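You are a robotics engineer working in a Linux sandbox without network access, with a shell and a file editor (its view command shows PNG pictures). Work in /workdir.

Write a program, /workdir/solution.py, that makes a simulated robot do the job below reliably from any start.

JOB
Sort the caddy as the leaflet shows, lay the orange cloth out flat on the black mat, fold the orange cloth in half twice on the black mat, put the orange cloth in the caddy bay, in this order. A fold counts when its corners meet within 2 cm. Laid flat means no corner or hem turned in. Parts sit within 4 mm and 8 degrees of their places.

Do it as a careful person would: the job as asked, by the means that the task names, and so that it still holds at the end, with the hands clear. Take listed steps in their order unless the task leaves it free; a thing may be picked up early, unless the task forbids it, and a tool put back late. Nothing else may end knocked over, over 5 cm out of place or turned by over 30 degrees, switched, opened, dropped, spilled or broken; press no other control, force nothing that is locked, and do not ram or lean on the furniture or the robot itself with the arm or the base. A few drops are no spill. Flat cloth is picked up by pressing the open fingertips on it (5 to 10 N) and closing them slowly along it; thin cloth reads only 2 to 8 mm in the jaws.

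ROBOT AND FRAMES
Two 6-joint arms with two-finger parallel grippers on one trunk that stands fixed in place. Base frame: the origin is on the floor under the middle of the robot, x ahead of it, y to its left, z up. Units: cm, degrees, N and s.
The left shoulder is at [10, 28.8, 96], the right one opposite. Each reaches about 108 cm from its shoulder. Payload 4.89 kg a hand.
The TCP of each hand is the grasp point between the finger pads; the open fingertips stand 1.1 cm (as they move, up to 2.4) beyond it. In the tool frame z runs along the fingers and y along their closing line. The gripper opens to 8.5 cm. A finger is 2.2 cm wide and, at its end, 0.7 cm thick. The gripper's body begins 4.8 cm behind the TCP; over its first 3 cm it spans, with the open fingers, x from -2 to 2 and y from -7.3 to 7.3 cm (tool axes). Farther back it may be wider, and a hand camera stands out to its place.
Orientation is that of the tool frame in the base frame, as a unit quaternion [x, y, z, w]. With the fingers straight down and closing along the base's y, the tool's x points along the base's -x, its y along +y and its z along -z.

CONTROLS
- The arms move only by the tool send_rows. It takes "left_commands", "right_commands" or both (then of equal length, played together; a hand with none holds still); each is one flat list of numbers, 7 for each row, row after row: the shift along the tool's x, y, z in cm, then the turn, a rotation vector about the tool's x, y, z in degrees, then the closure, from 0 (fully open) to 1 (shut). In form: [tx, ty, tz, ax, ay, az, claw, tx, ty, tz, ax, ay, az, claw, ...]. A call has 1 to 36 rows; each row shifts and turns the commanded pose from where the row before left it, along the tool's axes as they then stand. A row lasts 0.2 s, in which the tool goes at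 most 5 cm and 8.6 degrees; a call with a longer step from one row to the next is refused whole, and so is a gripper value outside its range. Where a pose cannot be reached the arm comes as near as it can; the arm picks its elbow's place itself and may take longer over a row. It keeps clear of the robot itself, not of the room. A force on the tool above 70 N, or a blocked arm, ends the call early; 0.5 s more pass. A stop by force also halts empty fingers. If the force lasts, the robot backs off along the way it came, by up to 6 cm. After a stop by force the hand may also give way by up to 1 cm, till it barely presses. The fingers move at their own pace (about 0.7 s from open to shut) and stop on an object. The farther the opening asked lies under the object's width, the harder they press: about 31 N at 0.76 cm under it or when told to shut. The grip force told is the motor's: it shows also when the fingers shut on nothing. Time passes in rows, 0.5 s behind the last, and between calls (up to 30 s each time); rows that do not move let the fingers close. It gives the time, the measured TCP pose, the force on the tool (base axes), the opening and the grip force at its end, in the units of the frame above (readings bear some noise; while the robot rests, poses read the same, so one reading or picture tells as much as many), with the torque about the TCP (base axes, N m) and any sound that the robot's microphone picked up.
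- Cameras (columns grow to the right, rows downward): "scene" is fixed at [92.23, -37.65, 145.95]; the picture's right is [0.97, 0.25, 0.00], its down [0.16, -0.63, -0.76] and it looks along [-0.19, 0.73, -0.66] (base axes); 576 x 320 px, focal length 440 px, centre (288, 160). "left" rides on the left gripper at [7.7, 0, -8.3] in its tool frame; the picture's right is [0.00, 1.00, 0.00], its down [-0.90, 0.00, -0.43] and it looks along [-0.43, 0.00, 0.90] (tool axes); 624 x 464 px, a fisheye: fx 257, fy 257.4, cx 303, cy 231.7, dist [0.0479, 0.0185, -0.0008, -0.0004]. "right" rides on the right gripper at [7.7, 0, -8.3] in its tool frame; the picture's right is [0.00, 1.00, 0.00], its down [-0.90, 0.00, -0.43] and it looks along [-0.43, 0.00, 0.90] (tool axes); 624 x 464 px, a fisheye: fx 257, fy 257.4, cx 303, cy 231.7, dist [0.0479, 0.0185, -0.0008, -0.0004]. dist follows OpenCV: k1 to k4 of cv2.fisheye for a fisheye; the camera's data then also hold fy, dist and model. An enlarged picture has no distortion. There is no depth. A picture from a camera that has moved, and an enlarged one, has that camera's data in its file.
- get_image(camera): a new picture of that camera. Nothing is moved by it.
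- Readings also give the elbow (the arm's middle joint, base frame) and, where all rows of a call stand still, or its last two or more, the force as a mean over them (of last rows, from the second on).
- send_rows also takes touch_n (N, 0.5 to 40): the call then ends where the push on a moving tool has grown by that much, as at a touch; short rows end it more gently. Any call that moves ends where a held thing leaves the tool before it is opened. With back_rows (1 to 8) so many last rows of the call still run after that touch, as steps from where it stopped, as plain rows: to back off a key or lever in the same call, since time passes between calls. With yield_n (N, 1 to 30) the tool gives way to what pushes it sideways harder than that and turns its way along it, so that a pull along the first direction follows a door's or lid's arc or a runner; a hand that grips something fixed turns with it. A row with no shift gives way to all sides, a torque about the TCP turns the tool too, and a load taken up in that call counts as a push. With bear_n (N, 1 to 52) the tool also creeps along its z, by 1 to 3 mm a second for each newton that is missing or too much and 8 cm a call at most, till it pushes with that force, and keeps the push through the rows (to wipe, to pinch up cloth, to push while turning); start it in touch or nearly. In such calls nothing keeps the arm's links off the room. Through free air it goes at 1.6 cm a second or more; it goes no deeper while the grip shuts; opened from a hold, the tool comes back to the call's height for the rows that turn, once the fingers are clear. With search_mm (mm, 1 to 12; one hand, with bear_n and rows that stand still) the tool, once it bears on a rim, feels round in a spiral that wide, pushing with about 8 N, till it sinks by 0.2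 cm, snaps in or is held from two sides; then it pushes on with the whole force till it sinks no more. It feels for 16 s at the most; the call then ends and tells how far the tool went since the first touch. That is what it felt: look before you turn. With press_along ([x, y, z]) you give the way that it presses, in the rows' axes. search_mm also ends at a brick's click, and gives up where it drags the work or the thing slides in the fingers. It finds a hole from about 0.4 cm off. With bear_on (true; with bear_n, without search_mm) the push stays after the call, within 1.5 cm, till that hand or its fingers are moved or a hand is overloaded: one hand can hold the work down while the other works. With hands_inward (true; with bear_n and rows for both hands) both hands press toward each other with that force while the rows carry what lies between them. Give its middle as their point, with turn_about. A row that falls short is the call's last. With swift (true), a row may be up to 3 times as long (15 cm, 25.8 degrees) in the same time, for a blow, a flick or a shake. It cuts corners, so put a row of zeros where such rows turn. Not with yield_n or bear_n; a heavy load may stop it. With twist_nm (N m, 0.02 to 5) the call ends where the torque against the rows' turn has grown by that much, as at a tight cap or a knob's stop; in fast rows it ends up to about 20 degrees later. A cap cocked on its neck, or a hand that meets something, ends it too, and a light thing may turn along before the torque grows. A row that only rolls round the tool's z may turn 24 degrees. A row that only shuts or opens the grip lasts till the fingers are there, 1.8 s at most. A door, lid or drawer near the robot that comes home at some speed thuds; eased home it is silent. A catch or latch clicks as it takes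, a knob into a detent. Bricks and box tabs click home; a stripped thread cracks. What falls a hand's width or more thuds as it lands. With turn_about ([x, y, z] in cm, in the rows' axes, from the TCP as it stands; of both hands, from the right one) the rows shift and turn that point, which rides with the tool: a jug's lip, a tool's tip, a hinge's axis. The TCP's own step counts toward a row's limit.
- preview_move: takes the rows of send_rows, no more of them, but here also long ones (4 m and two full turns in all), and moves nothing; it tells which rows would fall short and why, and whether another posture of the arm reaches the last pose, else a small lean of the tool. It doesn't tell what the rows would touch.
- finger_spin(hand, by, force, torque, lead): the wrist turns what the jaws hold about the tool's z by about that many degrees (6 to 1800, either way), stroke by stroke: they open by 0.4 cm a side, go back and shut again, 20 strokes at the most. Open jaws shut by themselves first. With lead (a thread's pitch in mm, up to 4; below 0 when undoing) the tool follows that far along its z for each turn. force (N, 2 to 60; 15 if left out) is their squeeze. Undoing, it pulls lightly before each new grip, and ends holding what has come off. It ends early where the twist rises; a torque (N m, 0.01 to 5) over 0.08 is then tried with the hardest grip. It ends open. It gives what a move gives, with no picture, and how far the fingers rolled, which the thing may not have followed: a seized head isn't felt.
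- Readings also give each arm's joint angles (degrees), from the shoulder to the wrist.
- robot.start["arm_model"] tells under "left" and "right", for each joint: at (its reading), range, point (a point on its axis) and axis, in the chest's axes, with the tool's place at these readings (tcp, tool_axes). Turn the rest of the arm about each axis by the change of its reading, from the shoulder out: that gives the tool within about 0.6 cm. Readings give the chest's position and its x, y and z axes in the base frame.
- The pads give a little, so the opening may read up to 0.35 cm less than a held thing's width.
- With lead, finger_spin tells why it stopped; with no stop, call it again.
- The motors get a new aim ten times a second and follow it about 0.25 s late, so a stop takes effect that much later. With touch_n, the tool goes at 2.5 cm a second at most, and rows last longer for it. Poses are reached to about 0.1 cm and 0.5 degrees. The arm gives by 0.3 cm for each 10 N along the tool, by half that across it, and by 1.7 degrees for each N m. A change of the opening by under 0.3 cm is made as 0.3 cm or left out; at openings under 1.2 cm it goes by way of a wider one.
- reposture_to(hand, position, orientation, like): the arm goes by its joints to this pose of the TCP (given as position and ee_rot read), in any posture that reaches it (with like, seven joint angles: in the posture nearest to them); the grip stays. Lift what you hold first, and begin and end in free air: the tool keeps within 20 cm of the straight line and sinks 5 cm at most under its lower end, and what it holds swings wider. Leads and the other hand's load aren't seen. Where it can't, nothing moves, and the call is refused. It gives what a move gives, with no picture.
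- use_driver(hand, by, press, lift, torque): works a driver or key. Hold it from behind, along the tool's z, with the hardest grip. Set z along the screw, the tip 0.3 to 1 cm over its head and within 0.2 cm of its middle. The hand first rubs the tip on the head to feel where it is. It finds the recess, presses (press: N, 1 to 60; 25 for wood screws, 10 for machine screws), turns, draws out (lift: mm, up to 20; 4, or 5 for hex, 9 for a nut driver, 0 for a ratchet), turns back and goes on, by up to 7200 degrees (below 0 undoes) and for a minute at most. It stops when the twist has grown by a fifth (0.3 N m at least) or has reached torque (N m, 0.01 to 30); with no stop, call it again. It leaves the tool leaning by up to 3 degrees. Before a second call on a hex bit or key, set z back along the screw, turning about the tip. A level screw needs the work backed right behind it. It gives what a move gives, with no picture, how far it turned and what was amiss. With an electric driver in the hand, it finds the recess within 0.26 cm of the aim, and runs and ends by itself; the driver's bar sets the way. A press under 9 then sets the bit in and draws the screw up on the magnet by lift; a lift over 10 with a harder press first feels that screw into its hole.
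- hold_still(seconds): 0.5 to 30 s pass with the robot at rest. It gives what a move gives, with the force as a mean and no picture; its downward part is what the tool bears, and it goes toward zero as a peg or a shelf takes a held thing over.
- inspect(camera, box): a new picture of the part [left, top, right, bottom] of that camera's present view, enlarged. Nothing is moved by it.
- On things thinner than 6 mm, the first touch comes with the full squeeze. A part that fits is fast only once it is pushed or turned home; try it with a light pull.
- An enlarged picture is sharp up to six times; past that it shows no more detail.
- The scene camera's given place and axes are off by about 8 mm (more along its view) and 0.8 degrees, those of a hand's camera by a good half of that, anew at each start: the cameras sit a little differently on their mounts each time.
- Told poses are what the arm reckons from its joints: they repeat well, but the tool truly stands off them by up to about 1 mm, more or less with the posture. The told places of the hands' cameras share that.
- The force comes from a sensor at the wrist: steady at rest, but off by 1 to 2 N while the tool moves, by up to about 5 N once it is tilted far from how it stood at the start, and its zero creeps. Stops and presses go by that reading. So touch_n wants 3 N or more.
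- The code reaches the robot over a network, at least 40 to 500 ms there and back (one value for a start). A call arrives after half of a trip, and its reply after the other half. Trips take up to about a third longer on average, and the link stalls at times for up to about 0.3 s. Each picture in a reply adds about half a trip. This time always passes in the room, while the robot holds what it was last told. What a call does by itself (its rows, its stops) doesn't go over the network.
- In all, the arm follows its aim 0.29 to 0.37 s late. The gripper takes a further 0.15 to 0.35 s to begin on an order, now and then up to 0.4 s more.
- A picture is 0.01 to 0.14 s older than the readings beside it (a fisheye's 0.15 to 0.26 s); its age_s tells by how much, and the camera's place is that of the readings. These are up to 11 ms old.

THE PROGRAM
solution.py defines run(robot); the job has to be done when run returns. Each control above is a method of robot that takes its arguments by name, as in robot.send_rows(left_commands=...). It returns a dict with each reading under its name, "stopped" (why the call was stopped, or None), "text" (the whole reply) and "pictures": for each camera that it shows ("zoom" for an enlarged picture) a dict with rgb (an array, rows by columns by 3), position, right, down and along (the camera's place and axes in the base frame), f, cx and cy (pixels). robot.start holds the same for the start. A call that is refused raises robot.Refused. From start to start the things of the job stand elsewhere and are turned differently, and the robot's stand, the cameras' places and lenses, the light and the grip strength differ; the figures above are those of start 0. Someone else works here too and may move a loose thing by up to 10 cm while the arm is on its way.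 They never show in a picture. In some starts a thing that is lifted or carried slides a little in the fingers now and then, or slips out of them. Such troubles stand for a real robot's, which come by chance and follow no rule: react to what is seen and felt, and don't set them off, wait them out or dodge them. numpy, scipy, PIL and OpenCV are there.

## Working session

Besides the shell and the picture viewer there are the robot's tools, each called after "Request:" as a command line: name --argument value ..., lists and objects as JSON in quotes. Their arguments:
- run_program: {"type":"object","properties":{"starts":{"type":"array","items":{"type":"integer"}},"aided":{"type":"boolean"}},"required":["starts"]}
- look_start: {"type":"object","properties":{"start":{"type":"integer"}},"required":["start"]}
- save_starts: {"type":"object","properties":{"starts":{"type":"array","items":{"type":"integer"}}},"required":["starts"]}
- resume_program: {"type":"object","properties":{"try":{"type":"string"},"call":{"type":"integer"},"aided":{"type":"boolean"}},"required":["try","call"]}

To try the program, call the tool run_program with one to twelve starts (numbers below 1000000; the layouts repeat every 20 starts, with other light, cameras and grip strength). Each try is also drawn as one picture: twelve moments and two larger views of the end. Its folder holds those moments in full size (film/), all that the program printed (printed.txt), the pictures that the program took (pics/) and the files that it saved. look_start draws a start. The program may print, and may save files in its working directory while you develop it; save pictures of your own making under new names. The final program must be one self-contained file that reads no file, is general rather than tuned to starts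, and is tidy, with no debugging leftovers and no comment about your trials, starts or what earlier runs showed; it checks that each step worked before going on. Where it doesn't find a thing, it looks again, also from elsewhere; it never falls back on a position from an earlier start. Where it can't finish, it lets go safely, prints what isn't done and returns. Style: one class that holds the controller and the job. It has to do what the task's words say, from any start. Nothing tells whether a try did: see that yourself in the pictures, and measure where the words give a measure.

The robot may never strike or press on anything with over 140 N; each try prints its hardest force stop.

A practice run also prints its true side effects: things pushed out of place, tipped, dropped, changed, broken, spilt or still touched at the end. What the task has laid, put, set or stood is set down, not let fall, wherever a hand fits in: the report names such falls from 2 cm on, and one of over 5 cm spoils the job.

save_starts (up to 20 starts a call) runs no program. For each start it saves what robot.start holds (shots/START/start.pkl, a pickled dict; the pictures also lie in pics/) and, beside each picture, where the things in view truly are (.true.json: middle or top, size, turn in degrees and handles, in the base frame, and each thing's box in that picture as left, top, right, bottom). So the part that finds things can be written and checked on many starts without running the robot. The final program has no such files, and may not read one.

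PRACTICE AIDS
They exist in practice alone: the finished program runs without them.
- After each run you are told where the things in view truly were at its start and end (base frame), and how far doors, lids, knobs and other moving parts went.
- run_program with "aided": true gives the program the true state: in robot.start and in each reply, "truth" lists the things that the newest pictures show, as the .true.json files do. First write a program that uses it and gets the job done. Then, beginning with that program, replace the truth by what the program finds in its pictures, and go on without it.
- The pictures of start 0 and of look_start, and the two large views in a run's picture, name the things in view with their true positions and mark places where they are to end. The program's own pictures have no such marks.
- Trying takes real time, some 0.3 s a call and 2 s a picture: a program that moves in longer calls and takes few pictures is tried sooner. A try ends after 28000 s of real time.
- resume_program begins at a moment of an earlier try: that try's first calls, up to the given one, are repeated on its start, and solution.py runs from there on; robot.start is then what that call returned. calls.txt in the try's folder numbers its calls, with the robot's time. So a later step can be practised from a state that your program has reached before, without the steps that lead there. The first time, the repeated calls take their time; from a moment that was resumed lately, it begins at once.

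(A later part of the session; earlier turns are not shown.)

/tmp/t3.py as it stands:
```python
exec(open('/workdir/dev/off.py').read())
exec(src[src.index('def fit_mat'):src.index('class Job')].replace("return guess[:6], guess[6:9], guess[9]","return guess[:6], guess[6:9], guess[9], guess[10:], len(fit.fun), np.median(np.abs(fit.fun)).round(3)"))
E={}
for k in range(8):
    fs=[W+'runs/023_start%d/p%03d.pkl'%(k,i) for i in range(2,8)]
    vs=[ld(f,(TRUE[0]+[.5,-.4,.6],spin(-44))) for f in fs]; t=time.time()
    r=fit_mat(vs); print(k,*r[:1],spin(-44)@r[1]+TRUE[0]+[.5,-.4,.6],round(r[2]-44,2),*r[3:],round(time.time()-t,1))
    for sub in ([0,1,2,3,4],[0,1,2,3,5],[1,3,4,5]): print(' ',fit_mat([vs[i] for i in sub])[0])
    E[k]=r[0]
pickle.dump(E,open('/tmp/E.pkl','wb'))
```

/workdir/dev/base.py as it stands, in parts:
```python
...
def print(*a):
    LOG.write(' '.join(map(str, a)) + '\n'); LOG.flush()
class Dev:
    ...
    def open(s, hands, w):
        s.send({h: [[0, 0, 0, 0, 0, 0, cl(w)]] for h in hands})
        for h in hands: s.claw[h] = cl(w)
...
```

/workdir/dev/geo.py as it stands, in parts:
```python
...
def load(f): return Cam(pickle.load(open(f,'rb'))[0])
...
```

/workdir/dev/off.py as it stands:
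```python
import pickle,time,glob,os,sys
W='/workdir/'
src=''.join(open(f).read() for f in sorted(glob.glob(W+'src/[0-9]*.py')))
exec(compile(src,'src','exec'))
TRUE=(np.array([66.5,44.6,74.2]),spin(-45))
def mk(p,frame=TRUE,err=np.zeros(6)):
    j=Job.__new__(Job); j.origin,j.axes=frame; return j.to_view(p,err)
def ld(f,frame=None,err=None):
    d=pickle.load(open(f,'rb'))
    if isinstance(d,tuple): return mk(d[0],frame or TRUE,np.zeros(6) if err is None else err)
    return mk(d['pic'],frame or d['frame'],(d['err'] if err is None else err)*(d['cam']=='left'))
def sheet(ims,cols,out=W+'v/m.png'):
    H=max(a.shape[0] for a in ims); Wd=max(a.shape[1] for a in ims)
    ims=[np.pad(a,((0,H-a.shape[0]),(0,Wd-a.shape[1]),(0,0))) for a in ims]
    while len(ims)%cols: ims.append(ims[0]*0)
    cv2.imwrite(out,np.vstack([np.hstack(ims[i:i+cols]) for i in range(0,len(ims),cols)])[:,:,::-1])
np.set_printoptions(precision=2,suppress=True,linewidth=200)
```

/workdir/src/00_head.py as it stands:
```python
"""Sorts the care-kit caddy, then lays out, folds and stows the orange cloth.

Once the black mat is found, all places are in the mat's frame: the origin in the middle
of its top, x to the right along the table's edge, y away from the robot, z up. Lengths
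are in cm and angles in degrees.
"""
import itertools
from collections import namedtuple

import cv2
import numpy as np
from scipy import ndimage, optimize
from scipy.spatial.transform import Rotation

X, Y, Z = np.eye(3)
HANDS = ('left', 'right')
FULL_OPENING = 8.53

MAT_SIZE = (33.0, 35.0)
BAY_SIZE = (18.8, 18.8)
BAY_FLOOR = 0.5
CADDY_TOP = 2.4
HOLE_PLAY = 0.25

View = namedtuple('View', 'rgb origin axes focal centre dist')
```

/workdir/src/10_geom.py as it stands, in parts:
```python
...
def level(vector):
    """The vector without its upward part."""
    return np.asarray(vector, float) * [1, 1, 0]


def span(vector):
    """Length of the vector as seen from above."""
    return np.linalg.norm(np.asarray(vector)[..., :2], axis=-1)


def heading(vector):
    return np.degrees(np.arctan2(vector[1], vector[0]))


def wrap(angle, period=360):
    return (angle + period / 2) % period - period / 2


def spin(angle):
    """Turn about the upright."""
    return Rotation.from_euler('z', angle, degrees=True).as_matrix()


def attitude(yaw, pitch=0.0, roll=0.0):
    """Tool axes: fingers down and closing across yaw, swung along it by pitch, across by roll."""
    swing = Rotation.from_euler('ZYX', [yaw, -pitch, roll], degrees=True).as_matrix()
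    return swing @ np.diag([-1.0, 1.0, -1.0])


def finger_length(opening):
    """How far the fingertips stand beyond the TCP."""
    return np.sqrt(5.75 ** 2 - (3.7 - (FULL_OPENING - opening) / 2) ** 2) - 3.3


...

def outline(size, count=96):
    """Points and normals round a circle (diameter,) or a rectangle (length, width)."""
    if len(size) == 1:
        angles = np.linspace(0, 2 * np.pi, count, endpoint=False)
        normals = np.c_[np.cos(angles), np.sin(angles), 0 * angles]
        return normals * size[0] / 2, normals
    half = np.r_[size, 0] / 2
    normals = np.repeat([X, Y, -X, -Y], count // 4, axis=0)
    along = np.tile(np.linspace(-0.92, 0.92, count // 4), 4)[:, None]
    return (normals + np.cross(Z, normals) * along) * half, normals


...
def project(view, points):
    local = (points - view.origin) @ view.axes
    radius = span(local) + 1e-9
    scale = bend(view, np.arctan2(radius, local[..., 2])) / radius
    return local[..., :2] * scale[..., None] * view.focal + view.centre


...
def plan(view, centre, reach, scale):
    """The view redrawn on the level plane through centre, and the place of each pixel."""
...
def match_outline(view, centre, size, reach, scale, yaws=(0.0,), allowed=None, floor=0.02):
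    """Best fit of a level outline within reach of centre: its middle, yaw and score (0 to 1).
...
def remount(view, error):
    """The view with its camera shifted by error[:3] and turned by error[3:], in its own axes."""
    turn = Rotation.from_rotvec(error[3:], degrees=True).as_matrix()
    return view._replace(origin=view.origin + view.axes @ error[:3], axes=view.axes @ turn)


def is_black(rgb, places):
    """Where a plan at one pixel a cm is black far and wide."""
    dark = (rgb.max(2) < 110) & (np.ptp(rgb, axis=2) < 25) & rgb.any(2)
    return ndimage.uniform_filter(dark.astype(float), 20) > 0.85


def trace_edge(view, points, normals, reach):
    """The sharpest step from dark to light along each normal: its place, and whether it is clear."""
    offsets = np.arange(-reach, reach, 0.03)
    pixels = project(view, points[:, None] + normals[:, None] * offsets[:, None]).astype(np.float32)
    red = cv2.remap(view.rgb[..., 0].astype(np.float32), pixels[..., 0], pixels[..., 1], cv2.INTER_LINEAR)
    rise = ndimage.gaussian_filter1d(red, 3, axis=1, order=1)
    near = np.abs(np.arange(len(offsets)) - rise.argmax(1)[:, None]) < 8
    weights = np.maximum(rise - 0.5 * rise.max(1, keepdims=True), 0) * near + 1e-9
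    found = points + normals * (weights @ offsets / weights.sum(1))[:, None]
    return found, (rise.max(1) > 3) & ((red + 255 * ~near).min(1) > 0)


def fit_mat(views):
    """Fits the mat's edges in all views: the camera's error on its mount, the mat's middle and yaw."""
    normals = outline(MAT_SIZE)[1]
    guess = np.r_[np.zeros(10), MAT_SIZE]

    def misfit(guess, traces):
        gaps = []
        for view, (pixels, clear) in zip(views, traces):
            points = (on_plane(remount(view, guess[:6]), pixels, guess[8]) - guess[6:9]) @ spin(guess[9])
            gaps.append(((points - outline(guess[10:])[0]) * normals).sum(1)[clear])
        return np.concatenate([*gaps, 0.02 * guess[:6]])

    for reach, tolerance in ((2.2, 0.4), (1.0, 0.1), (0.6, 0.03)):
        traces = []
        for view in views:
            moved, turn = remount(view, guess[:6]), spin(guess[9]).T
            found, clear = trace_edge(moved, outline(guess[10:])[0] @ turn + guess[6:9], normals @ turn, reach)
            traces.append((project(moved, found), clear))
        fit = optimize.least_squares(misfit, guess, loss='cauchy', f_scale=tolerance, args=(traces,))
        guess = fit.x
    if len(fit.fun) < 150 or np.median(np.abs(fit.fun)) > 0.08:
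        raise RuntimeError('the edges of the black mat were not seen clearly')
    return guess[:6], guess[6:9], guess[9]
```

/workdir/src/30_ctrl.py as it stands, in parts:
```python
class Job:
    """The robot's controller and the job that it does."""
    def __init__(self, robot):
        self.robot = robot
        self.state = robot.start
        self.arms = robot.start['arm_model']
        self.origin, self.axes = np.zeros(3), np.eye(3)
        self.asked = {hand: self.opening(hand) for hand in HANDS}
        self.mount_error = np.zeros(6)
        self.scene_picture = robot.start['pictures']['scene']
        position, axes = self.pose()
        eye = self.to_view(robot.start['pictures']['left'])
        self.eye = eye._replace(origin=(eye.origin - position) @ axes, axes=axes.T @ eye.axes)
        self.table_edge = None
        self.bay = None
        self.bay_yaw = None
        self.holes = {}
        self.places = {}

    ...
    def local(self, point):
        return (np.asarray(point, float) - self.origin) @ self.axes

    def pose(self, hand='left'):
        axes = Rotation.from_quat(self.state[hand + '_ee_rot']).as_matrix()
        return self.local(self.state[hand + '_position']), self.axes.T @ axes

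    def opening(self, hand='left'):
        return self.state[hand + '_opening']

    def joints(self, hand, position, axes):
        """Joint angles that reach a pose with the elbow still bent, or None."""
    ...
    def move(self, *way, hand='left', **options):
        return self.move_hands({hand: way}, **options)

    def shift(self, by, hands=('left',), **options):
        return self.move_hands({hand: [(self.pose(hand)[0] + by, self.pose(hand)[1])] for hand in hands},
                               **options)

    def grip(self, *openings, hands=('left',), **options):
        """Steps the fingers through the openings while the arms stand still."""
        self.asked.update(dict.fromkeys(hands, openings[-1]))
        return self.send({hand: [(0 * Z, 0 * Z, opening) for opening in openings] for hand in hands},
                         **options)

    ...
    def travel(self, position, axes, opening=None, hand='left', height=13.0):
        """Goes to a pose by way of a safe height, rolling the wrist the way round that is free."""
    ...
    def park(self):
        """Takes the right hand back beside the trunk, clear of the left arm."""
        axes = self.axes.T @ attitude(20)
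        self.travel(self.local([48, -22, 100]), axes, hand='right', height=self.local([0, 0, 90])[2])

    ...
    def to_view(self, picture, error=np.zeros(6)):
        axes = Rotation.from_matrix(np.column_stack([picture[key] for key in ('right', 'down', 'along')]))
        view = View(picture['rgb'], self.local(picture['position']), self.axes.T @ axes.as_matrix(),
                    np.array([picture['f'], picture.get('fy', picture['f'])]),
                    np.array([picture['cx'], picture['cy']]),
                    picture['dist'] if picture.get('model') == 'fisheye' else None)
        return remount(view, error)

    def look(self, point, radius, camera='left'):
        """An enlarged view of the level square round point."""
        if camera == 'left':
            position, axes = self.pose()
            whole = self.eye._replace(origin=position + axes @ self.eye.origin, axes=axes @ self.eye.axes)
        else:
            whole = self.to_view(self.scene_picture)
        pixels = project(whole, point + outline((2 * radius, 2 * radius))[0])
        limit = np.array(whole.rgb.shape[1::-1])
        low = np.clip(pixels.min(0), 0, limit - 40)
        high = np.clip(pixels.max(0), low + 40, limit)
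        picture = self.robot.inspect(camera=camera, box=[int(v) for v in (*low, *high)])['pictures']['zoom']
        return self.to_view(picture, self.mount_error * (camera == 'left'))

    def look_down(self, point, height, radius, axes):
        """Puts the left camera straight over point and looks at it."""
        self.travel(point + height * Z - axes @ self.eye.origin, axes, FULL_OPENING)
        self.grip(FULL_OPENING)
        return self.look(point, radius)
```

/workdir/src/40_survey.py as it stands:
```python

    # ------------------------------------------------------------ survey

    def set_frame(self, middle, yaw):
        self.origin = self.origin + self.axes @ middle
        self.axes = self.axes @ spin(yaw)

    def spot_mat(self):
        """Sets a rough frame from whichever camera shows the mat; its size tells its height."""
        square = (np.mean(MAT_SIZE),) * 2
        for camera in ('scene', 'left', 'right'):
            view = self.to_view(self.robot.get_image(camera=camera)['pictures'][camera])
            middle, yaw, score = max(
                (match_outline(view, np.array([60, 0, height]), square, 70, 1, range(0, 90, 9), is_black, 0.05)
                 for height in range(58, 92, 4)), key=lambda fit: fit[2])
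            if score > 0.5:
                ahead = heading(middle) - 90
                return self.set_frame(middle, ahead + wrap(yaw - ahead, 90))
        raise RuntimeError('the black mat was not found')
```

```bash
cd /workdir && python3 - <<'EOF'
s=open('src/10_geom.py').read()
a=s.index('def trace_edge'); b=s.index('def fit_mat')
s=s[:a]+'''def trace_edge(view, points, normals, reach):
    """The sharpest step from dark to light along each normal: its place, and whether it is clear."""
    offsets = np.arange(-reach, reach, 0.03)
    pixels = project(view, points[:, None] + normals[:, None] * offsets[:, None]).astype(np.float32)
    red = cv2.remap(view.rgb[..., 0].astype(np.float32), pixels[..., 0], pixels[..., 1], cv2.INTER_LINEAR)
    rise = ndimage.gaussian_filter1d(red, 3, axis=1, order=1)
    peak = (rise / ndimage.uniform_filter1d(red + 10, 15, axis=1)).argmax(1)
    near = np.abs(np.arange(len(offsets)) - peak[:, None]) < 8
    rise *= near
    weights = np.maximum(rise - 0.5 * rise.max(1, keepdims=True), 0) + 1e-9
    found = points + normals * (weights @ offsets / weights.sum(1))[:, None]
    return found, (rise.max(1) > 3) & ((red + ~near).min(1) > 0)


'''+s[b:]
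s=s.replace("((2.2, 0.4), (1.0, 0.1), (0.6, 0.03))","((1.7, 0.4), (1.0, 0.1), (0.6, 0.03))")
open('src/10_geom.py','w').write(s)
EOF
python3 /tmp/t3.py | grep -v '^ '
cat > /tmp/t4.py <<'EOF'
exec(open('/workdir/dev/off.py').read())
E=pickle.load(open('/tmp/E.pkl','rb'))
H=[(62.4,79.2,(2.95,)),(56.3,79.2,(3.45,)),(62.1,74.7,(2.15,)),(56,73.9,(2.55,)),(56.1,67.2,(4.05,)),(62.3,66,(3.25,1.75)),(62.3,70.3,(3.85,2.05))]
P=[(46.8,78.3,(2.7,),6),(40.2,78.3,(3.2,),6.5),(50.1,72.6,(1.9,),4.5),(36.9,72.6,(2.3,),5),(40.2,66.9,(3.8,),4.1),(43.5,72.6,(3,1.5),4.5),(46.8,66.9,(3.6,1.8),4.5)]
for i,h in enumerate(H+P):
    out=[]
    for k in range(8):
        v=ld(W+'runs/023_start%d/p%03d.pkl'%(k,11+i),err=E[k])
        zs=np.arange(-2.5,3.1,.5) if i<7 else np.arange(-2,1.6,.5)+h[3]
        r=[match_outline(v,np.array([h[0]-15.5,h[1]-78.5,z]),h[2],1.2,30,floor=.03) for z in (zs if k<3 else [.4 if i<7 else h[3]])]
        if k<3: print('     z',zs[0],np.array([a[2] for a in r]))
        b=max(r,key=lambda a:a[2]); out.append([*b[0],b[1],b[2]])
    out=np.array(out); print(i,h,np.median(out,0)); print(out.T[[0,1,3,4]]-np.median(out,0)[[0,1,3,4]][:,None]*[[1],[1],[0],[0]])
EOF
python3 /tmp/t4.py
```

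```text
0 [-0.34  0.18  0.73 -0.23 -0.4   0.28] [66.56 44.55 74.09] -45.04 [32.95 34.94] 515 0.012 0.5
1 [ 0.1  -0.31  0.3  -0.1   0.19  0.51] [66.57 44.63 73.99] -44.98 [32.94 34.91] 520 0.01 0.4
2 [ 0.17 -0.08  0.02 -0.31  0.02  0.21] [66.64 44.66 74.12] -45.08 [33.09 35.07] 531 0.012 0.4
3 [-0.1   0.13 -0.14  0.17  0.35  0.16] [66.62 44.52 74.05] -44.9 [33.05 35.03] 509 0.017 0.6
4 [-0.11  0.18  0.26 -0.51  0.48 -0.43] [66.57 44.55 74.03] -44.99 [33.07 35.06] 504 0.015 0.5
5 [ 0.05 -0.02 -0.4   0.68 -0.37  0.23] [66.61 44.66 74.04] -45.11 [32.93 34.91] 503 0.011 0.5
6 [ 0.32 -0.38 -0.48 -0.3  -0.45 -0.16] [66.65 44.65 74.02] -44.86 [33.   34.98] 574 0.01 0.4
7 [ 0.33 -0.18  0.53  0.59 -0.24 -0.09] [66.56 44.58 74.15] -45.12 [33.09 35.07] 529 0.012 0.4
     z -2.5 [0.62 0.66 0.66 0.63 0.74 0.8  0.77 0.81 0.84 0.83 0.74 0.59]
     z -2.5 [0.62 0.66 0.68 0.7  0.76 0.8  0.81 0.83 0.83 0.8  0.67 0.55]
     z -2.5 [0.61 0.66 0.68 0.68 0.72 0.8  0.81 0.83 0.84 0.83 0.75 0.63]
0 (62.4, 79.2, (2.95,)) [46.83  0.63  0.4   0.    0.81]
[[ 0.1   0.03  0.    0.04 -0.01 -0.01 -0.   -0.06]
 [-0.13  0.05  0.03 -0.13 -0.02  0.02  0.02 -0.09]
 [-0.    0.    0.    0.   -0.    0.    0.   -0.  ]
 [ 0.84  0.83  0.84  0.78  0.76  0.79  0.81  0.81]]
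     z -2.5 [0.59 0.66 0.68 0.65 0.68 0.74 0.71 0.78 0.83 0.82 0.72 0.53]
     z -2.5 [0.59 0.65 0.69 0.7  0.7  0.77 0.78 0.82 0.83 0.79 0.65 0.48]
     z -2.5 [0.58 0.66 0.7  0.72 0.7  0.7  0.74 0.8  0.84 0.83 0.74 0.58]
1 (56.3, 79.2, (3.45,)) [40.67  0.62  0.4   0.    0.75]
[[ 0.04 -0.01 -0.04  0.03 -0.05  0.02  0.01 -0.09]
 [-0.09  0.08  0.04 -0.1  -0.    0.02  0.   -0.07]
 [ 0.    0.    0.   -0.   -0.   -0.    0.   -0.  ]
 [ 0.83  0.83  0.84  0.73  0.75  0.7   0.76  0.75]]
     z -2.5 [0.71 0.7  0.69 0.79 0.83 0.83 0.82 0.85 0.85 0.82 0.76 0.63]
     z -2.5 [0.73 0.74 0.74 0.8  0.84 0.85 0.86 0.86 0.84 0.8  0.72 0.59]
     z -2.5 [0.73 0.75 0.75 0.78 0.84 0.85 0.84 0.85 0.84 0.8  0.73 0.6 ]
2 (62.1, 74.7, (2.15,)) [46.89 -4.    0.4   0.    0.84]
[[ 0.02 -0.01 -0.07  0.1   0.02  0.01 -0.01 -0.09]
 [-0.11  0.07  0.05 -0.13 -0.04  0.05  0.04 -0.08]
 [-0.    0.    0.   -0.    0.   -0.    0.    0.  ]
 [ 0.85  0.86  0.85  0.82  0.81  0.84  0.86  0.84]]
     z -2.5 [0.68 0.69 0.68 0.64 0.72 0.76 0.78 0.85 0.87 0.86 0.8  0.65]
     z -2.5 [0.68 0.72 0.73 0.73 0.76 0.8  0.84 0.86 0.85 0.82 0.75 0.59]
     z -2.5 [0.69 0.72 0.73 0.72 0.72 0.78 0.81 0.85 0.86 0.84 0.77 0.65]
3 (56, 73.9, (2.55,)) [40.68 -4.78  0.4   0.    0.82]
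[[ 0.01 -0.01 -0.04  0.15 -0.05  0.03  0.03 -0.11]
 [-0.09  0.06  0.03 -0.11 -0.03  0.04  0.04 -0.08]
 [ 0.    0.   -0.    0.    0.   -0.   -0.   -0.  ]
 [ 0.87  0.86  0.86  0.78  0.77  0.82  0.83  0.8 ]]
     z -2.5 [0.55 0.63 0.67 0.67 0.64 0.74 0.74 0.74 0.83 0.82 0.71 0.47]
     z -2.5 [0.59 0.63 0.67 0.7  0.7  0.74 0.75 0.81 0.81 0.79 0.66 0.43]
     z -2.5 [0.57 0.63 0.67 0.7  0.7  0.73 0.76 0.77 0.81 0.81 0.72 0.54]
4 (56.1, 67.2, (4.05,)) [ 40.65 -11.63   0.4    0.     0.75]
[[ 0.03  0.01 -0.01  0.06 -0.04 -0.04  0.12 -0.07]
 [-0.09  0.11  0.02 -0.03  0.02  0.08 -0.02 -0.03]
 [-0.    0.    0.   -0.    0.   -0.   -0.   -0.  ]
 [ 0.83  0.81  0.81  0.73  0.76  0.73  0.73  0.73]]
     z -2.5 [0.72 0.77 0.78 0.73 0.77 0.83 0.82 0.79 0.86 0.86 0.79 0.65]
     z -2.5 [0.65 0.72 0.75 0.8  0.81 0.85 0.84 0.82 0.85 0.83 0.76 0.61]
     z -2.5 [0.64 0.72 0.76 0.78 0.8  0.82 0.84 0.81 0.85 0.85 0.81 0.67]
5 (62.3, 66, (3.25, 1.75)) [ 46.82 -12.79   0.4    0.     0.84]
[[ 0.07  0.05  0.    0.1  -0.   -0.01 -0.01 -0.06]
 [-0.08  0.11  0.03 -0.12 -0.03  0.04  0.05 -0.05]
 [ 0.   -0.12 -0.01  0.21  0.55  0.    0.15  0.  ]
 [ 0.86  0.85  0.85  0.83  0.83  0.83  0.84  0.84]]
     z -2.5 [0.65 0.71 0.74 0.71 0.64 0.77 0.79 0.79 0.86 0.86 0.78 0.66]
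     z -2.5 [0.58 0.67 0.73 0.74 0.72 0.82 0.82 0.83 0.86 0.84 0.74 0.57]
     z -2.5 [0.54 0.64 0.7  0.72 0.72 0.77 0.82 0.75 0.85 0.85 0.8  0.67]
6 (62.3, 70.3, (3.85, 2.05)) [46.83 -8.38  0.4   0.01  0.81]
[[ 0.09  0.04 -0.01  0.07 -0.02  0.01 -0.01 -0.08]
 [-0.09  0.08  0.01 -0.11 -0.01  0.01  0.04 -0.07]
 [ 0.02 -0.04 -0.21  0.03  0.01  0.03  0.01 -0.02]
 [ 0.86  0.86  0.85  0.79  0.81  0.81  0.8   0.81]]
     z 4.0 [0.64 0.61 0.75 0.89 0.91 0.85 0.58 0.42]
     z 4.0 [0.59 0.62 0.81 0.9  0.9  0.83 0.55 0.41]
     z 4.0 [0.63 0.56 0.69 0.86 0.91 0.89 0.75 0.47]
7 (46.8, 78.3, (2.7,), 6) [31.33 -0.26  6.    0.    0.91]
[[ 0.04 -0.01 -0.03  0.07  0.    0.02 -0.   -0.04]
 [-0.07  0.05  0.05 -0.07 -0.    0.02  0.   -0.07]
 [ 0.    0.    0.    0.    0.    0.    0.    0.  ]
 [ 0.91  0.9   0.91  0.91  0.91  0.91  0.91  0.91]]
     z 4.5 [0.51 0.52 0.51 0.55 0.83 0.86 0.67 0.4 ]
     z 4.5 [0.5  0.48 0.41 0.67 0.85 0.85 0.63 0.39]
     z 4.5 [0.49 0.47 0.41 0.41 0.78 0.86 0.77 0.43]
8 (40.2, 78.3, (3.2,), 6.5) [24.73 -0.26  6.5   0.    0.85]
[[ 0.02  0.   -0.03  0.1  -0.    0.   -0.03 -0.04]
 [-0.06  0.06  0.03 -0.05 -0.    0.03  0.   -0.06]
 [ 0.   -0.   -0.    0.    0.   -0.   -0.    0.  ]
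 [ 0.86  0.85  0.86  0.81  0.8   0.85  0.85  0.75]]
     z 2.5 [0.78 0.88 0.92 0.93 0.91 0.85 0.69 0.43]
     z 2.5 [0.8  0.88 0.92 0.92 0.91 0.85 0.7  0.43]
     z 2.5 [0.72 0.85 0.91 0.92 0.92 0.89 0.79 0.55]
9 (50.1, 72.6, (1.9,), 4.5) [34.63 -5.98  4.5   0.    0.92]
[[ 0.04  0.01 -0.04  0.07 -0.03 -0.01  0.02 -0.04]
 [-0.06  0.06  0.05 -0.09 -0.02  0.03  0.02 -0.07]
 [ 0.    0.    0.    0.    0.   -0.   -0.    0.  ]
 [ 0.93  0.92  0.92  0.91  0.91  0.91  0.91  0.92]]
     z 3.0 [0.55 0.53 0.69 0.81 0.82 0.73 0.47 0.4 ]
     z 3.0 [0.47 0.5  0.73 0.82 0.81 0.71 0.47 0.43]
     z 3.0 [0.48 0.42 0.6  0.78 0.82 0.77 0.6  0.44]
10 (36.9, 72.6, (2.3,), 5) [21.44 -5.98  5.    0.    0.82]
[[ 0.03 -0.   -0.07  0.05 -0.04  0.    0.   -0.06]
 [-0.07  0.04 -0.   -0.06  0.01  0.02  0.   -0.09]
 [ 0.    0.   -0.    0.    0.   -0.    0.    0.  ]
 [ 0.82  0.82  0.82  0.82  0.82  0.82  0.82  0.82]]
     z 2.0999999999999996 [0.21 0.28 0.42 0.55 0.59 0.34 0.28 0.26]
     z 2.0999999999999996 [0.24 0.33 0.43 0.57 0.54 0.33 0.28 0.26]
     z 2.0999999999999996 [0.2  0.23 0.38 0.43 0.57 0.42 0.29 0.25]
11 (40.2, 66.9, (3.8,), 4.1) [ 24.73 -11.68   4.1    0.     0.58]
[[ 0.01 -0.   -0.06  0.09 -0.01  0.    0.   -0.06]
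 [-0.07  0.04  0.03 -0.07 -0.01  0.04  0.01 -0.08]
 [-0.   -0.   -0.   -0.   -0.   -0.   -0.   -0.  ]
 [ 0.59  0.57  0.57  0.59  0.6   0.55  0.58  0.61]]
     z 2.5 [0.58 0.72 0.82 0.88 0.88 0.82 0.62 0.55]
     z 2.5 [0.6  0.72 0.84 0.88 0.88 0.82 0.62 0.56]
     z 2.5 [0.59 0.67 0.79 0.87 0.89 0.85 0.73 0.58]
12 (43.5, 72.6, (3, 1.5), 4.5) [28.04 -6.    4.5  -0.    0.88]
[[ 0.03 -0.02 -0.07  0.06 -0.04  0.03  0.02 -0.06]
 [-0.05  0.08  0.05 -0.04 -0.02  0.05  0.02 -0.04]
 [-0.01 -0.01 -0.    0.01  0.01 -0.01  0.   -0.14]
 [ 0.88  0.88  0.89  0.88  0.89  0.88  0.88  0.88]]
     z 2.5 [0.56 0.62 0.78 0.87 0.87 0.77 0.6  0.5 ]
     z 2.5 [0.57 0.69 0.82 0.88 0.87 0.76 0.59 0.49]
     z 2.5 [0.57 0.6  0.75 0.85 0.88 0.84 0.62 0.54]
13 (46.8, 66.9, (3.6, 1.8), 4.5) [ 31.33 -11.7    4.5    0.     0.88]
[[ 0.03  0.   -0.07  0.07  0.    0.    0.   -0.07]
 [-0.07  0.07  0.07 -0.06 -0.    0.03  0.   -0.1 ]
 [ 0.    0.    0.    0.06  0.    0.    0.08  0.  ]
 [ 0.87  0.88  0.88  0.87  0.88  0.87  0.88  0.88]]
```

```bash
cd /workdir && cat > /tmp/t5.py <<'EOF'
exec(open('/workdir/dev/off.py').read())
E=pickle.load(open('/tmp/E.pkl','rb'))
P=dict(yellow=(31.33,-.26,6,1.15),blue=(24.73,-.26,6.8,1.4),white=(34.63,-6,4,.8),green=(21.44,-6,4.8,1),pink=(28.04,-6,4.3,.5),purple=(31.33,-11.7,4.3,.5),lid=(24.73,-11.7,4,1),floor=(28,-2,.5,1),block=(43.6,-2,2.4,.5),table=(25,-18,0,.5),mat=(15,-5,0,.5))
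for n,(x,y,z,r) in P.items():
    o=[]
    for k in range(8):
        i={'yellow':18,'blue':19,'white':20,'green':21,'lid':22,'pink':23,'purple':24}.get(n,8)
        v=ld(W+'runs/023_start%d/p%03d.pkl'%(k,i),TRUE,E[k])
        px=project(v,outline((2*r,))[0]+[x,y,z]).astype(int).clip(0,np.array(v.rgb.shape[1::-1])-1); c=np.median(v.rgb[px[:,1],px[:,0]],0).astype(np.uint8)
        o.append(tuple(int(a) for a in cv2.cvtColor(c[None,None],cv2.COLOR_RGB2HSV)[0,0]))
    print(n,o)
ims=[]
for k in range(8):
    v=ld(W+'runs/023_start%d/p008.pkl'%k,TRUE,E[k]); ims.append(plan(v,np.array([29,-5,2.]),19,12)[0][::-1])
sheet(ims,4)
EOF
python3 /tmp/t5.py
```

```text
yellow [(21, 221, 220), (24, 221, 244), (23, 223, 246), (22, 225, 202), (22, 222, 234), (23, 224, 240), (20, 231, 236), (21, 227, 238)]
blue [(113, 151, 140), (111, 158, 163), (113, 147, 172), (112, 146, 145), (113, 148, 131), (111, 153, 185), (114, 126, 134), (113, 143, 141)]
white [(18, 57, 227), (24, 36, 221), (19, 43, 242), (19, 73, 196), (20, 49, 191), (21, 47, 219), (17, 85, 237), (18, 65, 216)]
green [(56, 140, 122), (59, 143, 132), (58, 133, 121), (55, 154, 103), (57, 141, 101), (58, 145, 132), (51, 164, 109), (55, 139, 110)]
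pink [(172, 88, 245), (171, 76, 255), (171, 84, 255), (175, 93, 220), (173, 91, 227), (173, 82, 243), (179, 92, 254), (175, 100, 243)]
purple [(138, 129, 168), (136, 126, 182), (138, 127, 167), (140, 123, 156), (139, 130, 157), (138, 125, 173), (150, 114, 146), (141, 125, 163)]
lid [(7, 31, 73), (20, 22, 69), (11, 30, 68), (17, 38, 60), (11, 35, 59), (17, 32, 72), (13, 81, 79), (15, 43, 72)]
floor [(40, 44, 35), (56, 43, 42), (49, 42, 49), (45, 54, 38), (45, 49, 31), (49, 47, 43), (27, 76, 37), (43, 47, 38)]
block [(11, 137, 134), (13, 132, 139), (12, 136, 137), (13, 144, 133), (12, 141, 128), (13, 137, 141), (12, 164, 148), (12, 149, 120)]
table [(16, 93, 191), (20, 85, 200), (17, 89, 213), (18, 100, 192), (17, 92, 178), (18, 89, 201), (16, 126, 208), (17, 100, 184)]
mat [(128, 16, 64), (90, 8, 65), (150, 8, 62), (15, 9, 59), (165, 10, 53), (0, 0, 62), (12, 55, 69), (8, 20, 51)]
```

View /workdir/v/m.png

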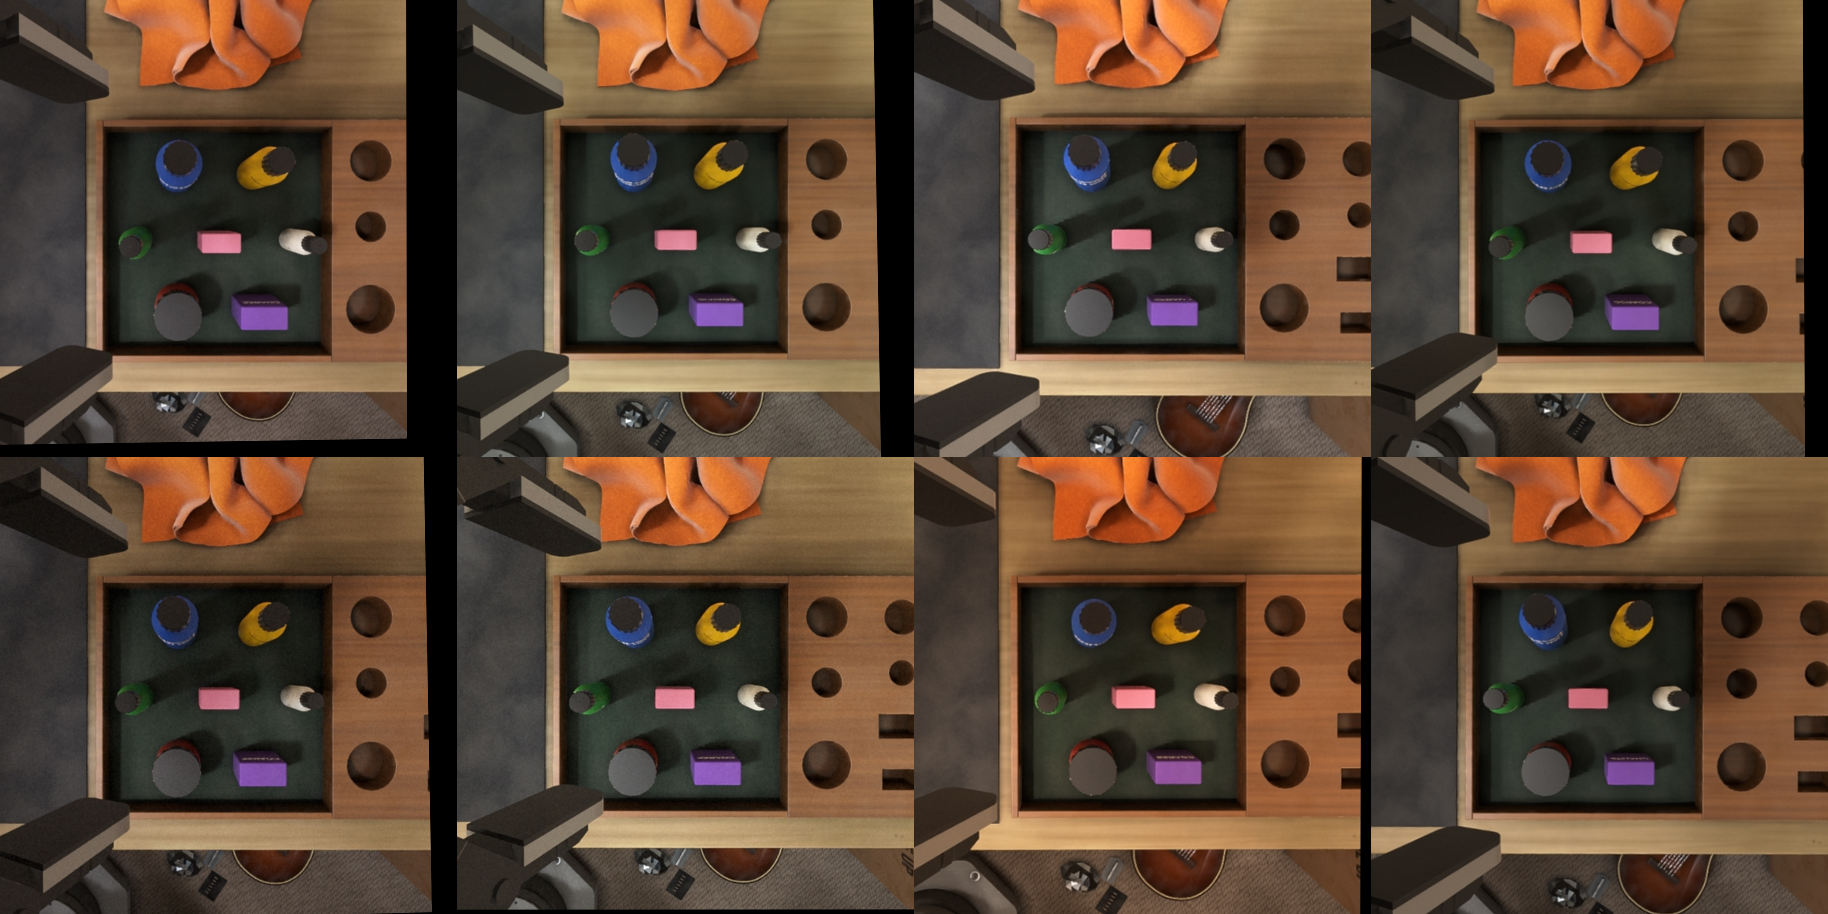

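```bash
cd /workdir && python3 - <<'EOF'
s=open('src/00_head.py').read()
s=s[:s.index('HOLE_PLAY')]+'''BLOCK_LENGTH = 12.0
HOLE_DEPTH = 2.0
HOLE_PLAY = 0.2

View = namedtuple('View', 'rgb origin axes focal centre dist')
# size: (diameter,) or (length, width); rim: the height at which that outline shows from above.
Part = namedtuple('Part', 'name size height rim hue saturation brightness')

# In the leaflet's order. The leaflet gives each part the hole of its own shape.
PARTS = (
    Part('yellow bottle', (2.7,), 7.8, 5.5, (36, 62), (0.68, 1.0), 70),
    Part('blue bottle', (3.2,), 8.8, 6.3, (205, 240), (0.42, 1.0), 50),
    Part('white bottle', (1.9,), 5.8, 3.8, (0, 360), (0.0, 0.24), 125),
    Part('green bottle', (2.3,), 6.8, 4.5, (95, 150), (0.42, 1.0), 45),
    Part('red pot', (3.8,), 3.6, 3.5, (345, 372), (0.55, 1.0), 35),
    Part('pink eraser', (3.0, 1.5), 4.0, 3.8, (320, 358), (0.2, 0.55), 110),
    Part('purple eraser', (3.6, 1.8), 4.0, 3.8, (255, 300), (0.35, 1.0), 55),
)
'''
open('src/00_head.py','w').write(s)

s=open('src/10_geom.py').read()
s=s.replace('''def outline(size''','''def outside(points, middle, yaw, size):
    """How far points lie outside a circle or rectangle, as seen from above."""
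    offset = (points - middle) @ spin(yaw)
    if len(size) == 1:
        return span(offset) - size[0] / 2
    return (np.abs(offset[..., :2]) - np.array(size) / 2).max(-1)


def hand_shape(opening):
    """Points on the fingers, the gripper's body and the camera, in the tool's frame."""
    fingers = [(x, side * (opening / 2 + share * (0.8 + 0.46 * back)), finger_length(opening) - back)
               for back in np.linspace(0, 5.1, 9) for x in (-1.2, 0, 1.2)
               for share in (0, 0.5, 1) for side in (-1, 1)]
    body = itertools.product((-2, 0, 2), np.linspace(-1, 1, 11) * (4.5 + opening / 3), (-4.8, -7.8))
    camera = itertools.product((4, 7, 10), (-2.5, 0, 2.5), (-6, -10))
    return np.array([*fingers, *body, *camera])


def outline(size''')
s=s.replace('''def is_black(''','''def has_colour(rgb, part):
    hue, saturation, brightness = cv2.split(cv2.cvtColor(cv2.blur(rgb, (3, 3)).astype(np.float32), cv2.COLOR_RGB2HSV))
    return (((hue - part.hue[0]) % 360 <= part.hue[1] - part.hue[0]) & (brightness >= part.brightness)
            & (saturation >= part.saturation[0]) & (saturation <= part.saturation[1]))


def largest_patch(mask):
    labels, count = ndimage.label(mask)
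    return labels == 1 + np.bincount(labels.ravel(), minlength=2)[1:].argmax()


def is_black(''')
open('src/10_geom.py','w').write(s)

s=open('src/30_ctrl.py').read()
s=s.replace('''        self.mount_error = np.zeros(6)
''','''        self.mount_error = np.zeros(6)
        self.gains = np.ones(3)
''')
s=s.replace('''        return self.to_view(picture, self.mount_error * (camera == 'left'))
''','''        if camera != 'left':
            return self.to_view(picture)
        view = self.to_view(picture, self.mount_error)
        return view._replace(rgb=np.clip(view.rgb * self.gains, 0, 255).astype(np.uint8))
''')
s=s.replace('''    def look_down(self, point, height, radius, axes):
        """Puts the left camera straight over point and looks at it."""
        self.travel(point + height * Z - axes @ self.eye.origin, axes, FULL_OPENING)
''','''    def look_down(self, point, height, radius, yaw=180.0):
        """Puts the left camera at a height straight over point and looks at it."""
        for pitch, back in itertools.product((-26, -33), (0, 2, 4, 7)):
            axes = attitude(yaw, pitch)
            position = level(point) + height * Z - axes @ remount(self.eye, self.mount_error).origin - back * X
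            if self.joints('left', position, axes) is not None:
                break
        self.travel(position, axes, FULL_OPENING)
''').replace("itertools.product((-26, -33), (0, 2, 4, 7))","((-26, 0), (-33, 0), (-33, 3), (-33, 6), (-33, 10))")
open('src/30_ctrl.py','w').write(s)
EOF
cat >> src/40_survey.py <<'EOF'

    def survey(self):
        """Finds the mat and the table's edge, and learns how the left camera sits and tints."""
        self.park()
        self.spot_mat()
        view = self.look_down(0 * Z, 40, 27, yaw=-80)
        middle, yaw, score = max(
            (match_outline(view, height * Z, MAT_SIZE, 9, 3, (-8, -4, 0, 4, 8), floor=0.05)
             for height in range(-7, 8)), key=lambda fit: fit[2])
        if score < 0.4:
            raise RuntimeError('the black mat was not found')
        self.set_frame(middle, yaw)
        views = []
        for yaw in (-85, 0, 90, 180):
            self.travel(27 * Z, attitude(yaw), FULL_OPENING)
            self.grip(FULL_OPENING)
            views.append(self.look(0 * Z, 20))
        views.append(self.look_down(-8 * Y, 25, 28, yaw=90))
        views.append(self.look_down(8 * X, 40, 32))
        self.mount_error, middle, yaw = fit_mat(views)
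        views = [remount(view, self.mount_error) for view in views]
        views = [view._replace(origin=(view.origin - middle) @ spin(yaw), axes=spin(-yaw) @ view.axes)
                 for view in views]
        self.set_frame(middle, yaw)
        tint = np.median([plan(view, 0 * Z, 12, 2)[0].mean((0, 1)) for view in views], axis=0)
        self.gains = tint.mean() / tint
        line = np.outer(np.linspace(-12, 12, 25), X) - (MAT_SIZE[1] / 2 + 6.5) * Y - 0.2 * Z
        found, clear = trace_edge(views[-2], line, np.tile(Y, (25, 1)), 6)
        if clear.sum() < 10:
            raise RuntimeError("the table's edge was not found")
        self.table_edge = np.median(found[clear, 1])
        return views
EOF
cat > src/50_sort.py <<'EOF'

    # ------------------------------------------------------------ caddy

    def find_bay(self):
        """Finds the caddy's bay and which way the block with the holes lies from it."""
        def is_lined(rgb, places):
            return ndimage.uniform_filter((rgb.max(2) < 75) & (rgb[..., 1] > rgb[..., 2]), 30, float) > 0.4

        beside = (MAT_SIZE[0] + BAY_SIZE[0]) / 2 * X
        for middle in ([] if self.bay is None else [self.bay]) + [beside, -beside, beside + 20 * Y]:
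            view = self.look_down(middle, 42, 26)
            middle, yaw, score = match_outline(view, level(middle) + BAY_FLOOR * Z, BAY_SIZE, 15, 3,
                                               range(0, 90, 4), is_lined, 0.08)
            if score > 0.4:
                break
        else:
            raise RuntimeError('the caddy was not found')
        view = self.look_down(middle, 40, 23)
        self.bay, yaw, _ = match_outline(view, middle, BAY_SIZE, 2, 8, yaw + np.arange(-3, 4), floor=0.05)

        def woodiness(yaw):
            rgb = plan(view, self.block_middle(yaw), BLOCK_LENGTH / 2 - 1, 4)[0] + 10.0
            return np.median(rgb[..., 0] / rgb[..., 1])

        self.bay_yaw = wrap(max(yaw + np.arange(0, 360, 90), key=woodiness))
        return view

    def block_middle(self, yaw):
        return level(self.bay) + spin(yaw) @ X * (BAY_SIZE[0] + BLOCK_LENGTH) / 2 + CADDY_TOP * Z

    def find_hole(self, part):
        """The middle of the floor of the hole that fits a part."""
        size = np.add(part.size, HOLE_PLAY)
        block = self.block_middle(self.bay_yaw)

        def in_block(rgb, places):
            return outside(places, block, self.bay_yaw, (BLOCK_LENGTH - 2, BAY_SIZE[1] - 2)) < 0

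        if part not in self.holes:
            view = self.look_down(block, 34, 11)
            for other in PARTS:
                self.holes[other] = match_outline(view, block, np.add(other.size, HOLE_PLAY), 11, 20,
                                                  self.bay_yaw + np.array([0, 90]), in_block)[:2]
        middle, yaw = self.holes[part]
        view = self.look_down(middle, 24, 4.5)
        middle, _, score = match_outline(view, level(middle) + CADDY_TOP * Z, size, 1.2, 30, [yaw], floor=0.03)
        if score < 0.55:
            return None
        self.holes[part] = middle, yaw
        return middle - HOLE_DEPTH * Z, yaw

    # ------------------------------------------------------------ sorting

    def spot_part(self, view, part):
        """Roughly where a part's foot is, by its colour, or None."""
        rgb, places = plan(view, self.bay + part.rim * 0.6 * Z, 22, 8)
        mask = has_colour(rgb, part) & (outside(places, self.bay, self.bay_yaw, BAY_SIZE) < 0.5)
        patch = largest_patch(ndimage.binary_opening(mask))
        if patch.sum() < 25:
            return None
        return level(places[patch].mean(0)) + BAY_FLOOR * Z

    def find_part(self, part, foot):
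        """Where a part stands, seen from straight above a rough place: its foot and yaw, or None."""
        def near_colour(rgb, places):
            return ndimage.distance_transform_edt(~has_colour(rgb, part)) < 25 * part.size[-1] / 2

        for _ in range(3):
            view = self.look_down(foot, 24, 5.5)
            rim, yaw, score = match_outline(view, foot + part.rim * Z, part.size, 2.5, 25,
                                            range(0, 180, 4) if len(part.size) > 1 else [0],
                                            None if part.name == 'red pot' else near_colour, 0.03)
            if score < 0.42:
                return None
            foot = rim - part.rim * Z
            if span(foot - view.origin) < 1.0:
                break
        return foot, yaw

    def clearance(self, points, part):
        """The least distance of points from the other parts."""
        return min(np.maximum(outside(points, foot, yaw, other.size), points[..., 2] - foot[2] - other.height).min()
                   for other, (foot, yaw) in self.places.items() if other != part)

    def plan_grip(self, part, start, goal):
        """The grip with the most room at both places: TCP from the foot, axes there and there, width."""
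        turns = [0.0] if len(part.size) == 1 else wrap(goal[1] - start[1], 180) + np.array([0])
        yaws = np.arange(0, 360, 15) if len(part.size) == 1 else start[1] + np.arange(0, 360, 90)
        options = []
        for yaw, pitch, turn in itertools.product(yaws, (-12, -20, -26, -33), turns):
            width = part.size[-1 if abs(wrap(yaw - start[1], 180)) < 45 else 0]
            axes = attitude(yaw, pitch)
            tip = max(HOLE_DEPTH + 0.45, part.rim - 2.4) * Z
            offset = tip - axes[:, 2] * finger_length(width) + 1.1 * abs(axes[2, 0]) * Z
            offset -= level(offset) * 0.25
            room = min(self.clearance(foot + (offset + hand_shape(width + gap) @ axes.T) @ spin(angle).T, part)
                       for foot, angle, gap in ((start[0], 0, 1.4), (goal[0], turn, 0.7)))
            merit = min(room, 0.7) - abs(wrap(yaw - 180)) / 400 - abs(pitch + 24) / 200
            options.append((merit, offset, axes, turn, width))
        for merit, offset, axes, turn, width in sorted(options, key=lambda option: -option[0]):
            if all(self.joints('left', foot + spin(angle) @ offset, spin(angle) @ axes) is not None
                   for foot, angle in ((start[0], 0), (goal[0], turn))):
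                return offset, axes, turn, width
        raise RuntimeError('the %s is out of reach' % part.name)

    def settle(self, position, axes):
        """Moves to a pose and trims off what the arm missed it by."""
        self.move((position, axes), step=1.5)
        for _ in range(2):
            if np.linalg.norm(self.pose()[0] - position) > 0.03:
                self.move((position, axes))

    def sort_part(self, part, foot):
        goal = self.find_hole(part)
        start = self.find_part(part, foot)
        log(part.name, 'hole', *(goal or ()), 'part', *(start or ()))
        if goal is None or start is None:
            return False
        self.places[part] = start
        offset, axes, turn, width = self.plan_grip(part, start, goal)
        log('grip', offset, heading(-axes[:, 0]), np.degrees(np.arcsin(axes[2, 0])), turn, width)
        position = start[0] + offset
        self.travel(position + (part.height - offset[2] + 2.8) * Z, axes, width + 1.4)
        if not self.move((position, axes), step=0.5, touch_n=5):
            return False
        self.settle(position, axes)
        self.grip(width - 0.8)
        self.grip(width - 0.8)
        log('held', self.pose()[0] - position, self.opening(), self.state['left_grip_force'], self.state['left_contact_force'])
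        if abs(self.opening() - width + 0.15) > 0.35:
            self.grip(width + 1.4)
            return False
        offset = self.pose()[0] - start[0]
        offset -= axes[:, 1] * (offset @ axes[:, 1])
        load = np.vstack([offset + hand_shape(width) @ axes.T, outline(part.size, 16)[0] @ spin(start[1]).T])
        for height in np.arange(CADDY_TOP + 0.7, 11, 0.5):
            way = np.linspace(level(start[0]), level(goal[0]), 25) + height * Z
            if self.clearance(way[:, None] + load, part) > 0.5:
                break
        end, turned = goal[0] + spin(turn) @ offset, spin(turn) @ axes
        ok = self.move((way[0] + offset, axes), (end + (height - goal[0][2]) * Z, turned), step=2)
        log('carried', height, ok, self.opening(), self.state['left_contact_force'])
        self.settle(end + (HOLE_DEPTH + 0.5) * Z, turned)
        self.look(goal[0] + 2 * Z, 5)
        log('over', self.pose()[0] - end)
        self.move((end - 0.5 * Z, turned), step=0.25, touch_n=5)
        log('down', self.pose()[0] - end, self.state['left_contact_force'])
        if self.pose()[0][2] - end[2] > 0.5:
            self.grip(*[width - 0.8] * 5, bear_n=10, search_mm=3, press_along=(-turned[2]).tolist())
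            log('search', self.pose()[0] - end, self.state['left_contact_force'], self.state['text'][:300])
        self.grip(width + 0.7)
        self.shift((part.height - offset[2] + 3) * Z, step=1.5)
        self.places[part] = goal
        seen = self.find_part(part, goal[0])
        log('seen', None if seen is None else seen[0] - goal[0])
        return True

    def sort_caddy(self):
        view = self.find_bay()
        log('bay', self.bay, self.bay_yaw)
        for part in PARTS:
            foot = self.spot_part(view, part)
            log(part.name, foot)
            if foot is not None:
                self.places[part] = foot, self.bay_yaw
        for part in PARTS:
            self.sort_part(part, self.places[part][0])
            truth(self)
EOF
cat >> src/dbg.py <<'EOF'


def truth(j, names=None):
    T = j.robot.truth
    for t in (T.get('things', []) if isinstance(T, dict) else T or []):
        if 'tilt' in t and (names is None or t['name'].split()[0] in names):
            log('     true', t['name'].split()[0], j.local(t['centre']), t['yaw'], t['tilt'])
        if t['name'] == 'orange cloth' and names and 'cloth' in names:
            log('     true cloth', j.local(t['own_corners']).round(1), t['lies_open'], round(t['top_z'] - 74.2, 1))
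EOF
cat > /tmp/t6.py <<'EOF'
exec(open('/workdir/dev/off.py').read())
E=pickle.load(open('/tmp/E.pkl','rb'))
log=print
ims=[]
for k in range(8):
    f=lambda i:ld(W+'runs/023_start%d/p%03d.pkl'%(k,i),TRUE,E[k])
    tint=np.median([plan(f(i),0*Z,12,2)[0].mean((0,1)) for i in range(2,8)],axis=0); g=tint.mean()/tint
    def G(i): v=f(i); return v._replace(rgb=np.clip(v.rgb*g,0,255).astype(np.uint8))
    j=Job.__new__(Job); j.bay=None; j.holes={}; seq=[8,8,10,11]; j.look_down=lambda *a:G(seq.pop(0))
    v=j.find_bay(); print(k,g,j.bay,j.bay_yaw,j.find_hole(PARTS[0]))
    print(np.array([[*h[0][:2],h[1]] for h in j.holes.values()]).ravel())
    print([None if s is None else s[:2].round(1).tolist() for s in (j.spot_part(v,p) for p in PARTS)])
    rgb=plan(v,np.array([29,-5,2.]),19,12)[0]; o=rgb//3
    for p,c in zip(PARTS,[(255,255,0),(0,0,255),(255,255,255),(0,255,0),(255,0,0),(255,150,150),(200,0,255)]): o[has_colour(rgb,p)]=c
    ims.append(o[::-1])
sheet(ims,4)
EOF
python3 /tmp/t6.py
```

```text
0 [0.98 1.02 1.  ] [28.93 -5.61  0.5 ] 90.08352899759382 None
[32.75  4.89  0.   32.19  4.99  0.   37.08  5.61  0.   32.36  4.79  0.   32.17  5.24  0.   31.96  4.98 88.41 32.13  5.26 87.4 ]
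[[31.0, -0.5], [24.5, -0.7], [34.3, -6.1], [21.6, -5.8], [24.5, -10.0], [28.2, -6.2], [31.5, -12.1]]
1 [1.01 0.99 1.  ] [28.77 -5.45  0.5 ] 90.5133761345445 None
[32.65  5.27  0.   32.45  5.03  0.   32.2   5.04  0.   32.68  5.02  0.   32.43  5.34  0.   32.2   5.04 90.74 32.42  5.35 88.51]
[[31.0, -0.5], [24.5, -0.6], [34.3, -6.0], [21.9, -5.8], [25.1, -9.7], [28.1, -6.0], [31.4, -11.9]]
2 [0.98 1.01 1.  ] [28.63 -5.46  0.5 ] 89.78486949429748 None
[32.31  5.59  0.   32.54  5.73  0.   32.1   5.26  0.   32.14  5.45  0.   32.48  5.44  0.   31.69  5.19 89.95 31.77  5.46 92.04]
[[31.1, -0.5], [24.5, -0.5], [34.2, -6.1], [21.8, -6.0], [25.8, -10.0], [28.1, -5.9], [31.4, -11.9]]
3 [0.97 1.   1.04] [28.99 -5.61  0.5 ] 90.21960192803874 None
[32.42  4.94  0.   32.63  4.94  0.   37.15  5.42  0.   36.94  5.44  0.   37.03  6.59  0.   31.75  4.91 90.44 31.9   5.19 90.  ]
[[31.1, -0.5], [24.6, -0.5], [34.4, -6.1], [21.7, -5.8], [25.0, -9.9], [28.3, -6.2], [31.6, -12.1]]
4 [0.97 1.02 1.01] [28.92 -5.57  0.5 ] 89.99015702105993 None
[32.5   5.25  0.   32.76  5.14  0.   31.77  5.13  0.   32.63  4.98  0.   32.55  5.43  0.   32.13  5.07 89.39 31.82  5.32 90.35]
[[31.1, -0.5], [24.6, -0.5], [34.2, -6.2], [21.7, -5.9], [25.0, -9.9], [28.2, -6.1], [31.5, -12.0]]
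5 [0.98 1.   1.02] [28.61 -5.5   0.5 ] 89.99951684820968 None
[32.95  4.91  0.   32.61  5.1   0.   32.4   4.85  0.   32.28  5.09  0.   32.77  5.43  0.   31.81  5.07 90.45 31.97  5.38 92.29]
[[31.0, -0.5], [24.8, -0.5], [34.1, -6.1], [21.7, -5.8], [25.7, -10.0], [28.1, -6.1], [31.4, -12.0]]
6 [0.87 1.02 1.15] [28.94 -5.49  0.5 ] 90.00632246654709 None
[32.04  5.28  0.   32.31  5.09  0.   31.81  4.95  0.   31.89  5.14  0.   32.    5.31  0.   31.64  5.05 89.67 31.74  5.34 90.01]
[[31.0, -0.3], [24.5, -0.4], [34.2, -5.9], [21.6, -5.6], [24.6, -9.9], [28.2, -6.0], [31.5, -11.9]]
7 [0.96 1.01 1.04] [28.66 -5.59  0.5 ] 89.50813569492294 None
[33.41  5.39  0.   37.11  4.92  0.   33.43  4.97  0.   33.17  5.3   0.   35.73  4.95  0.   32.38  5.07 92.5  32.52  5.36 92.42]
[[31.1, -0.7], [24.6, -0.7], [34.2, -6.2], [21.7, -6.2], [26.0, -10.4], [28.0, -6.1], [31.4, -12.1]]
```

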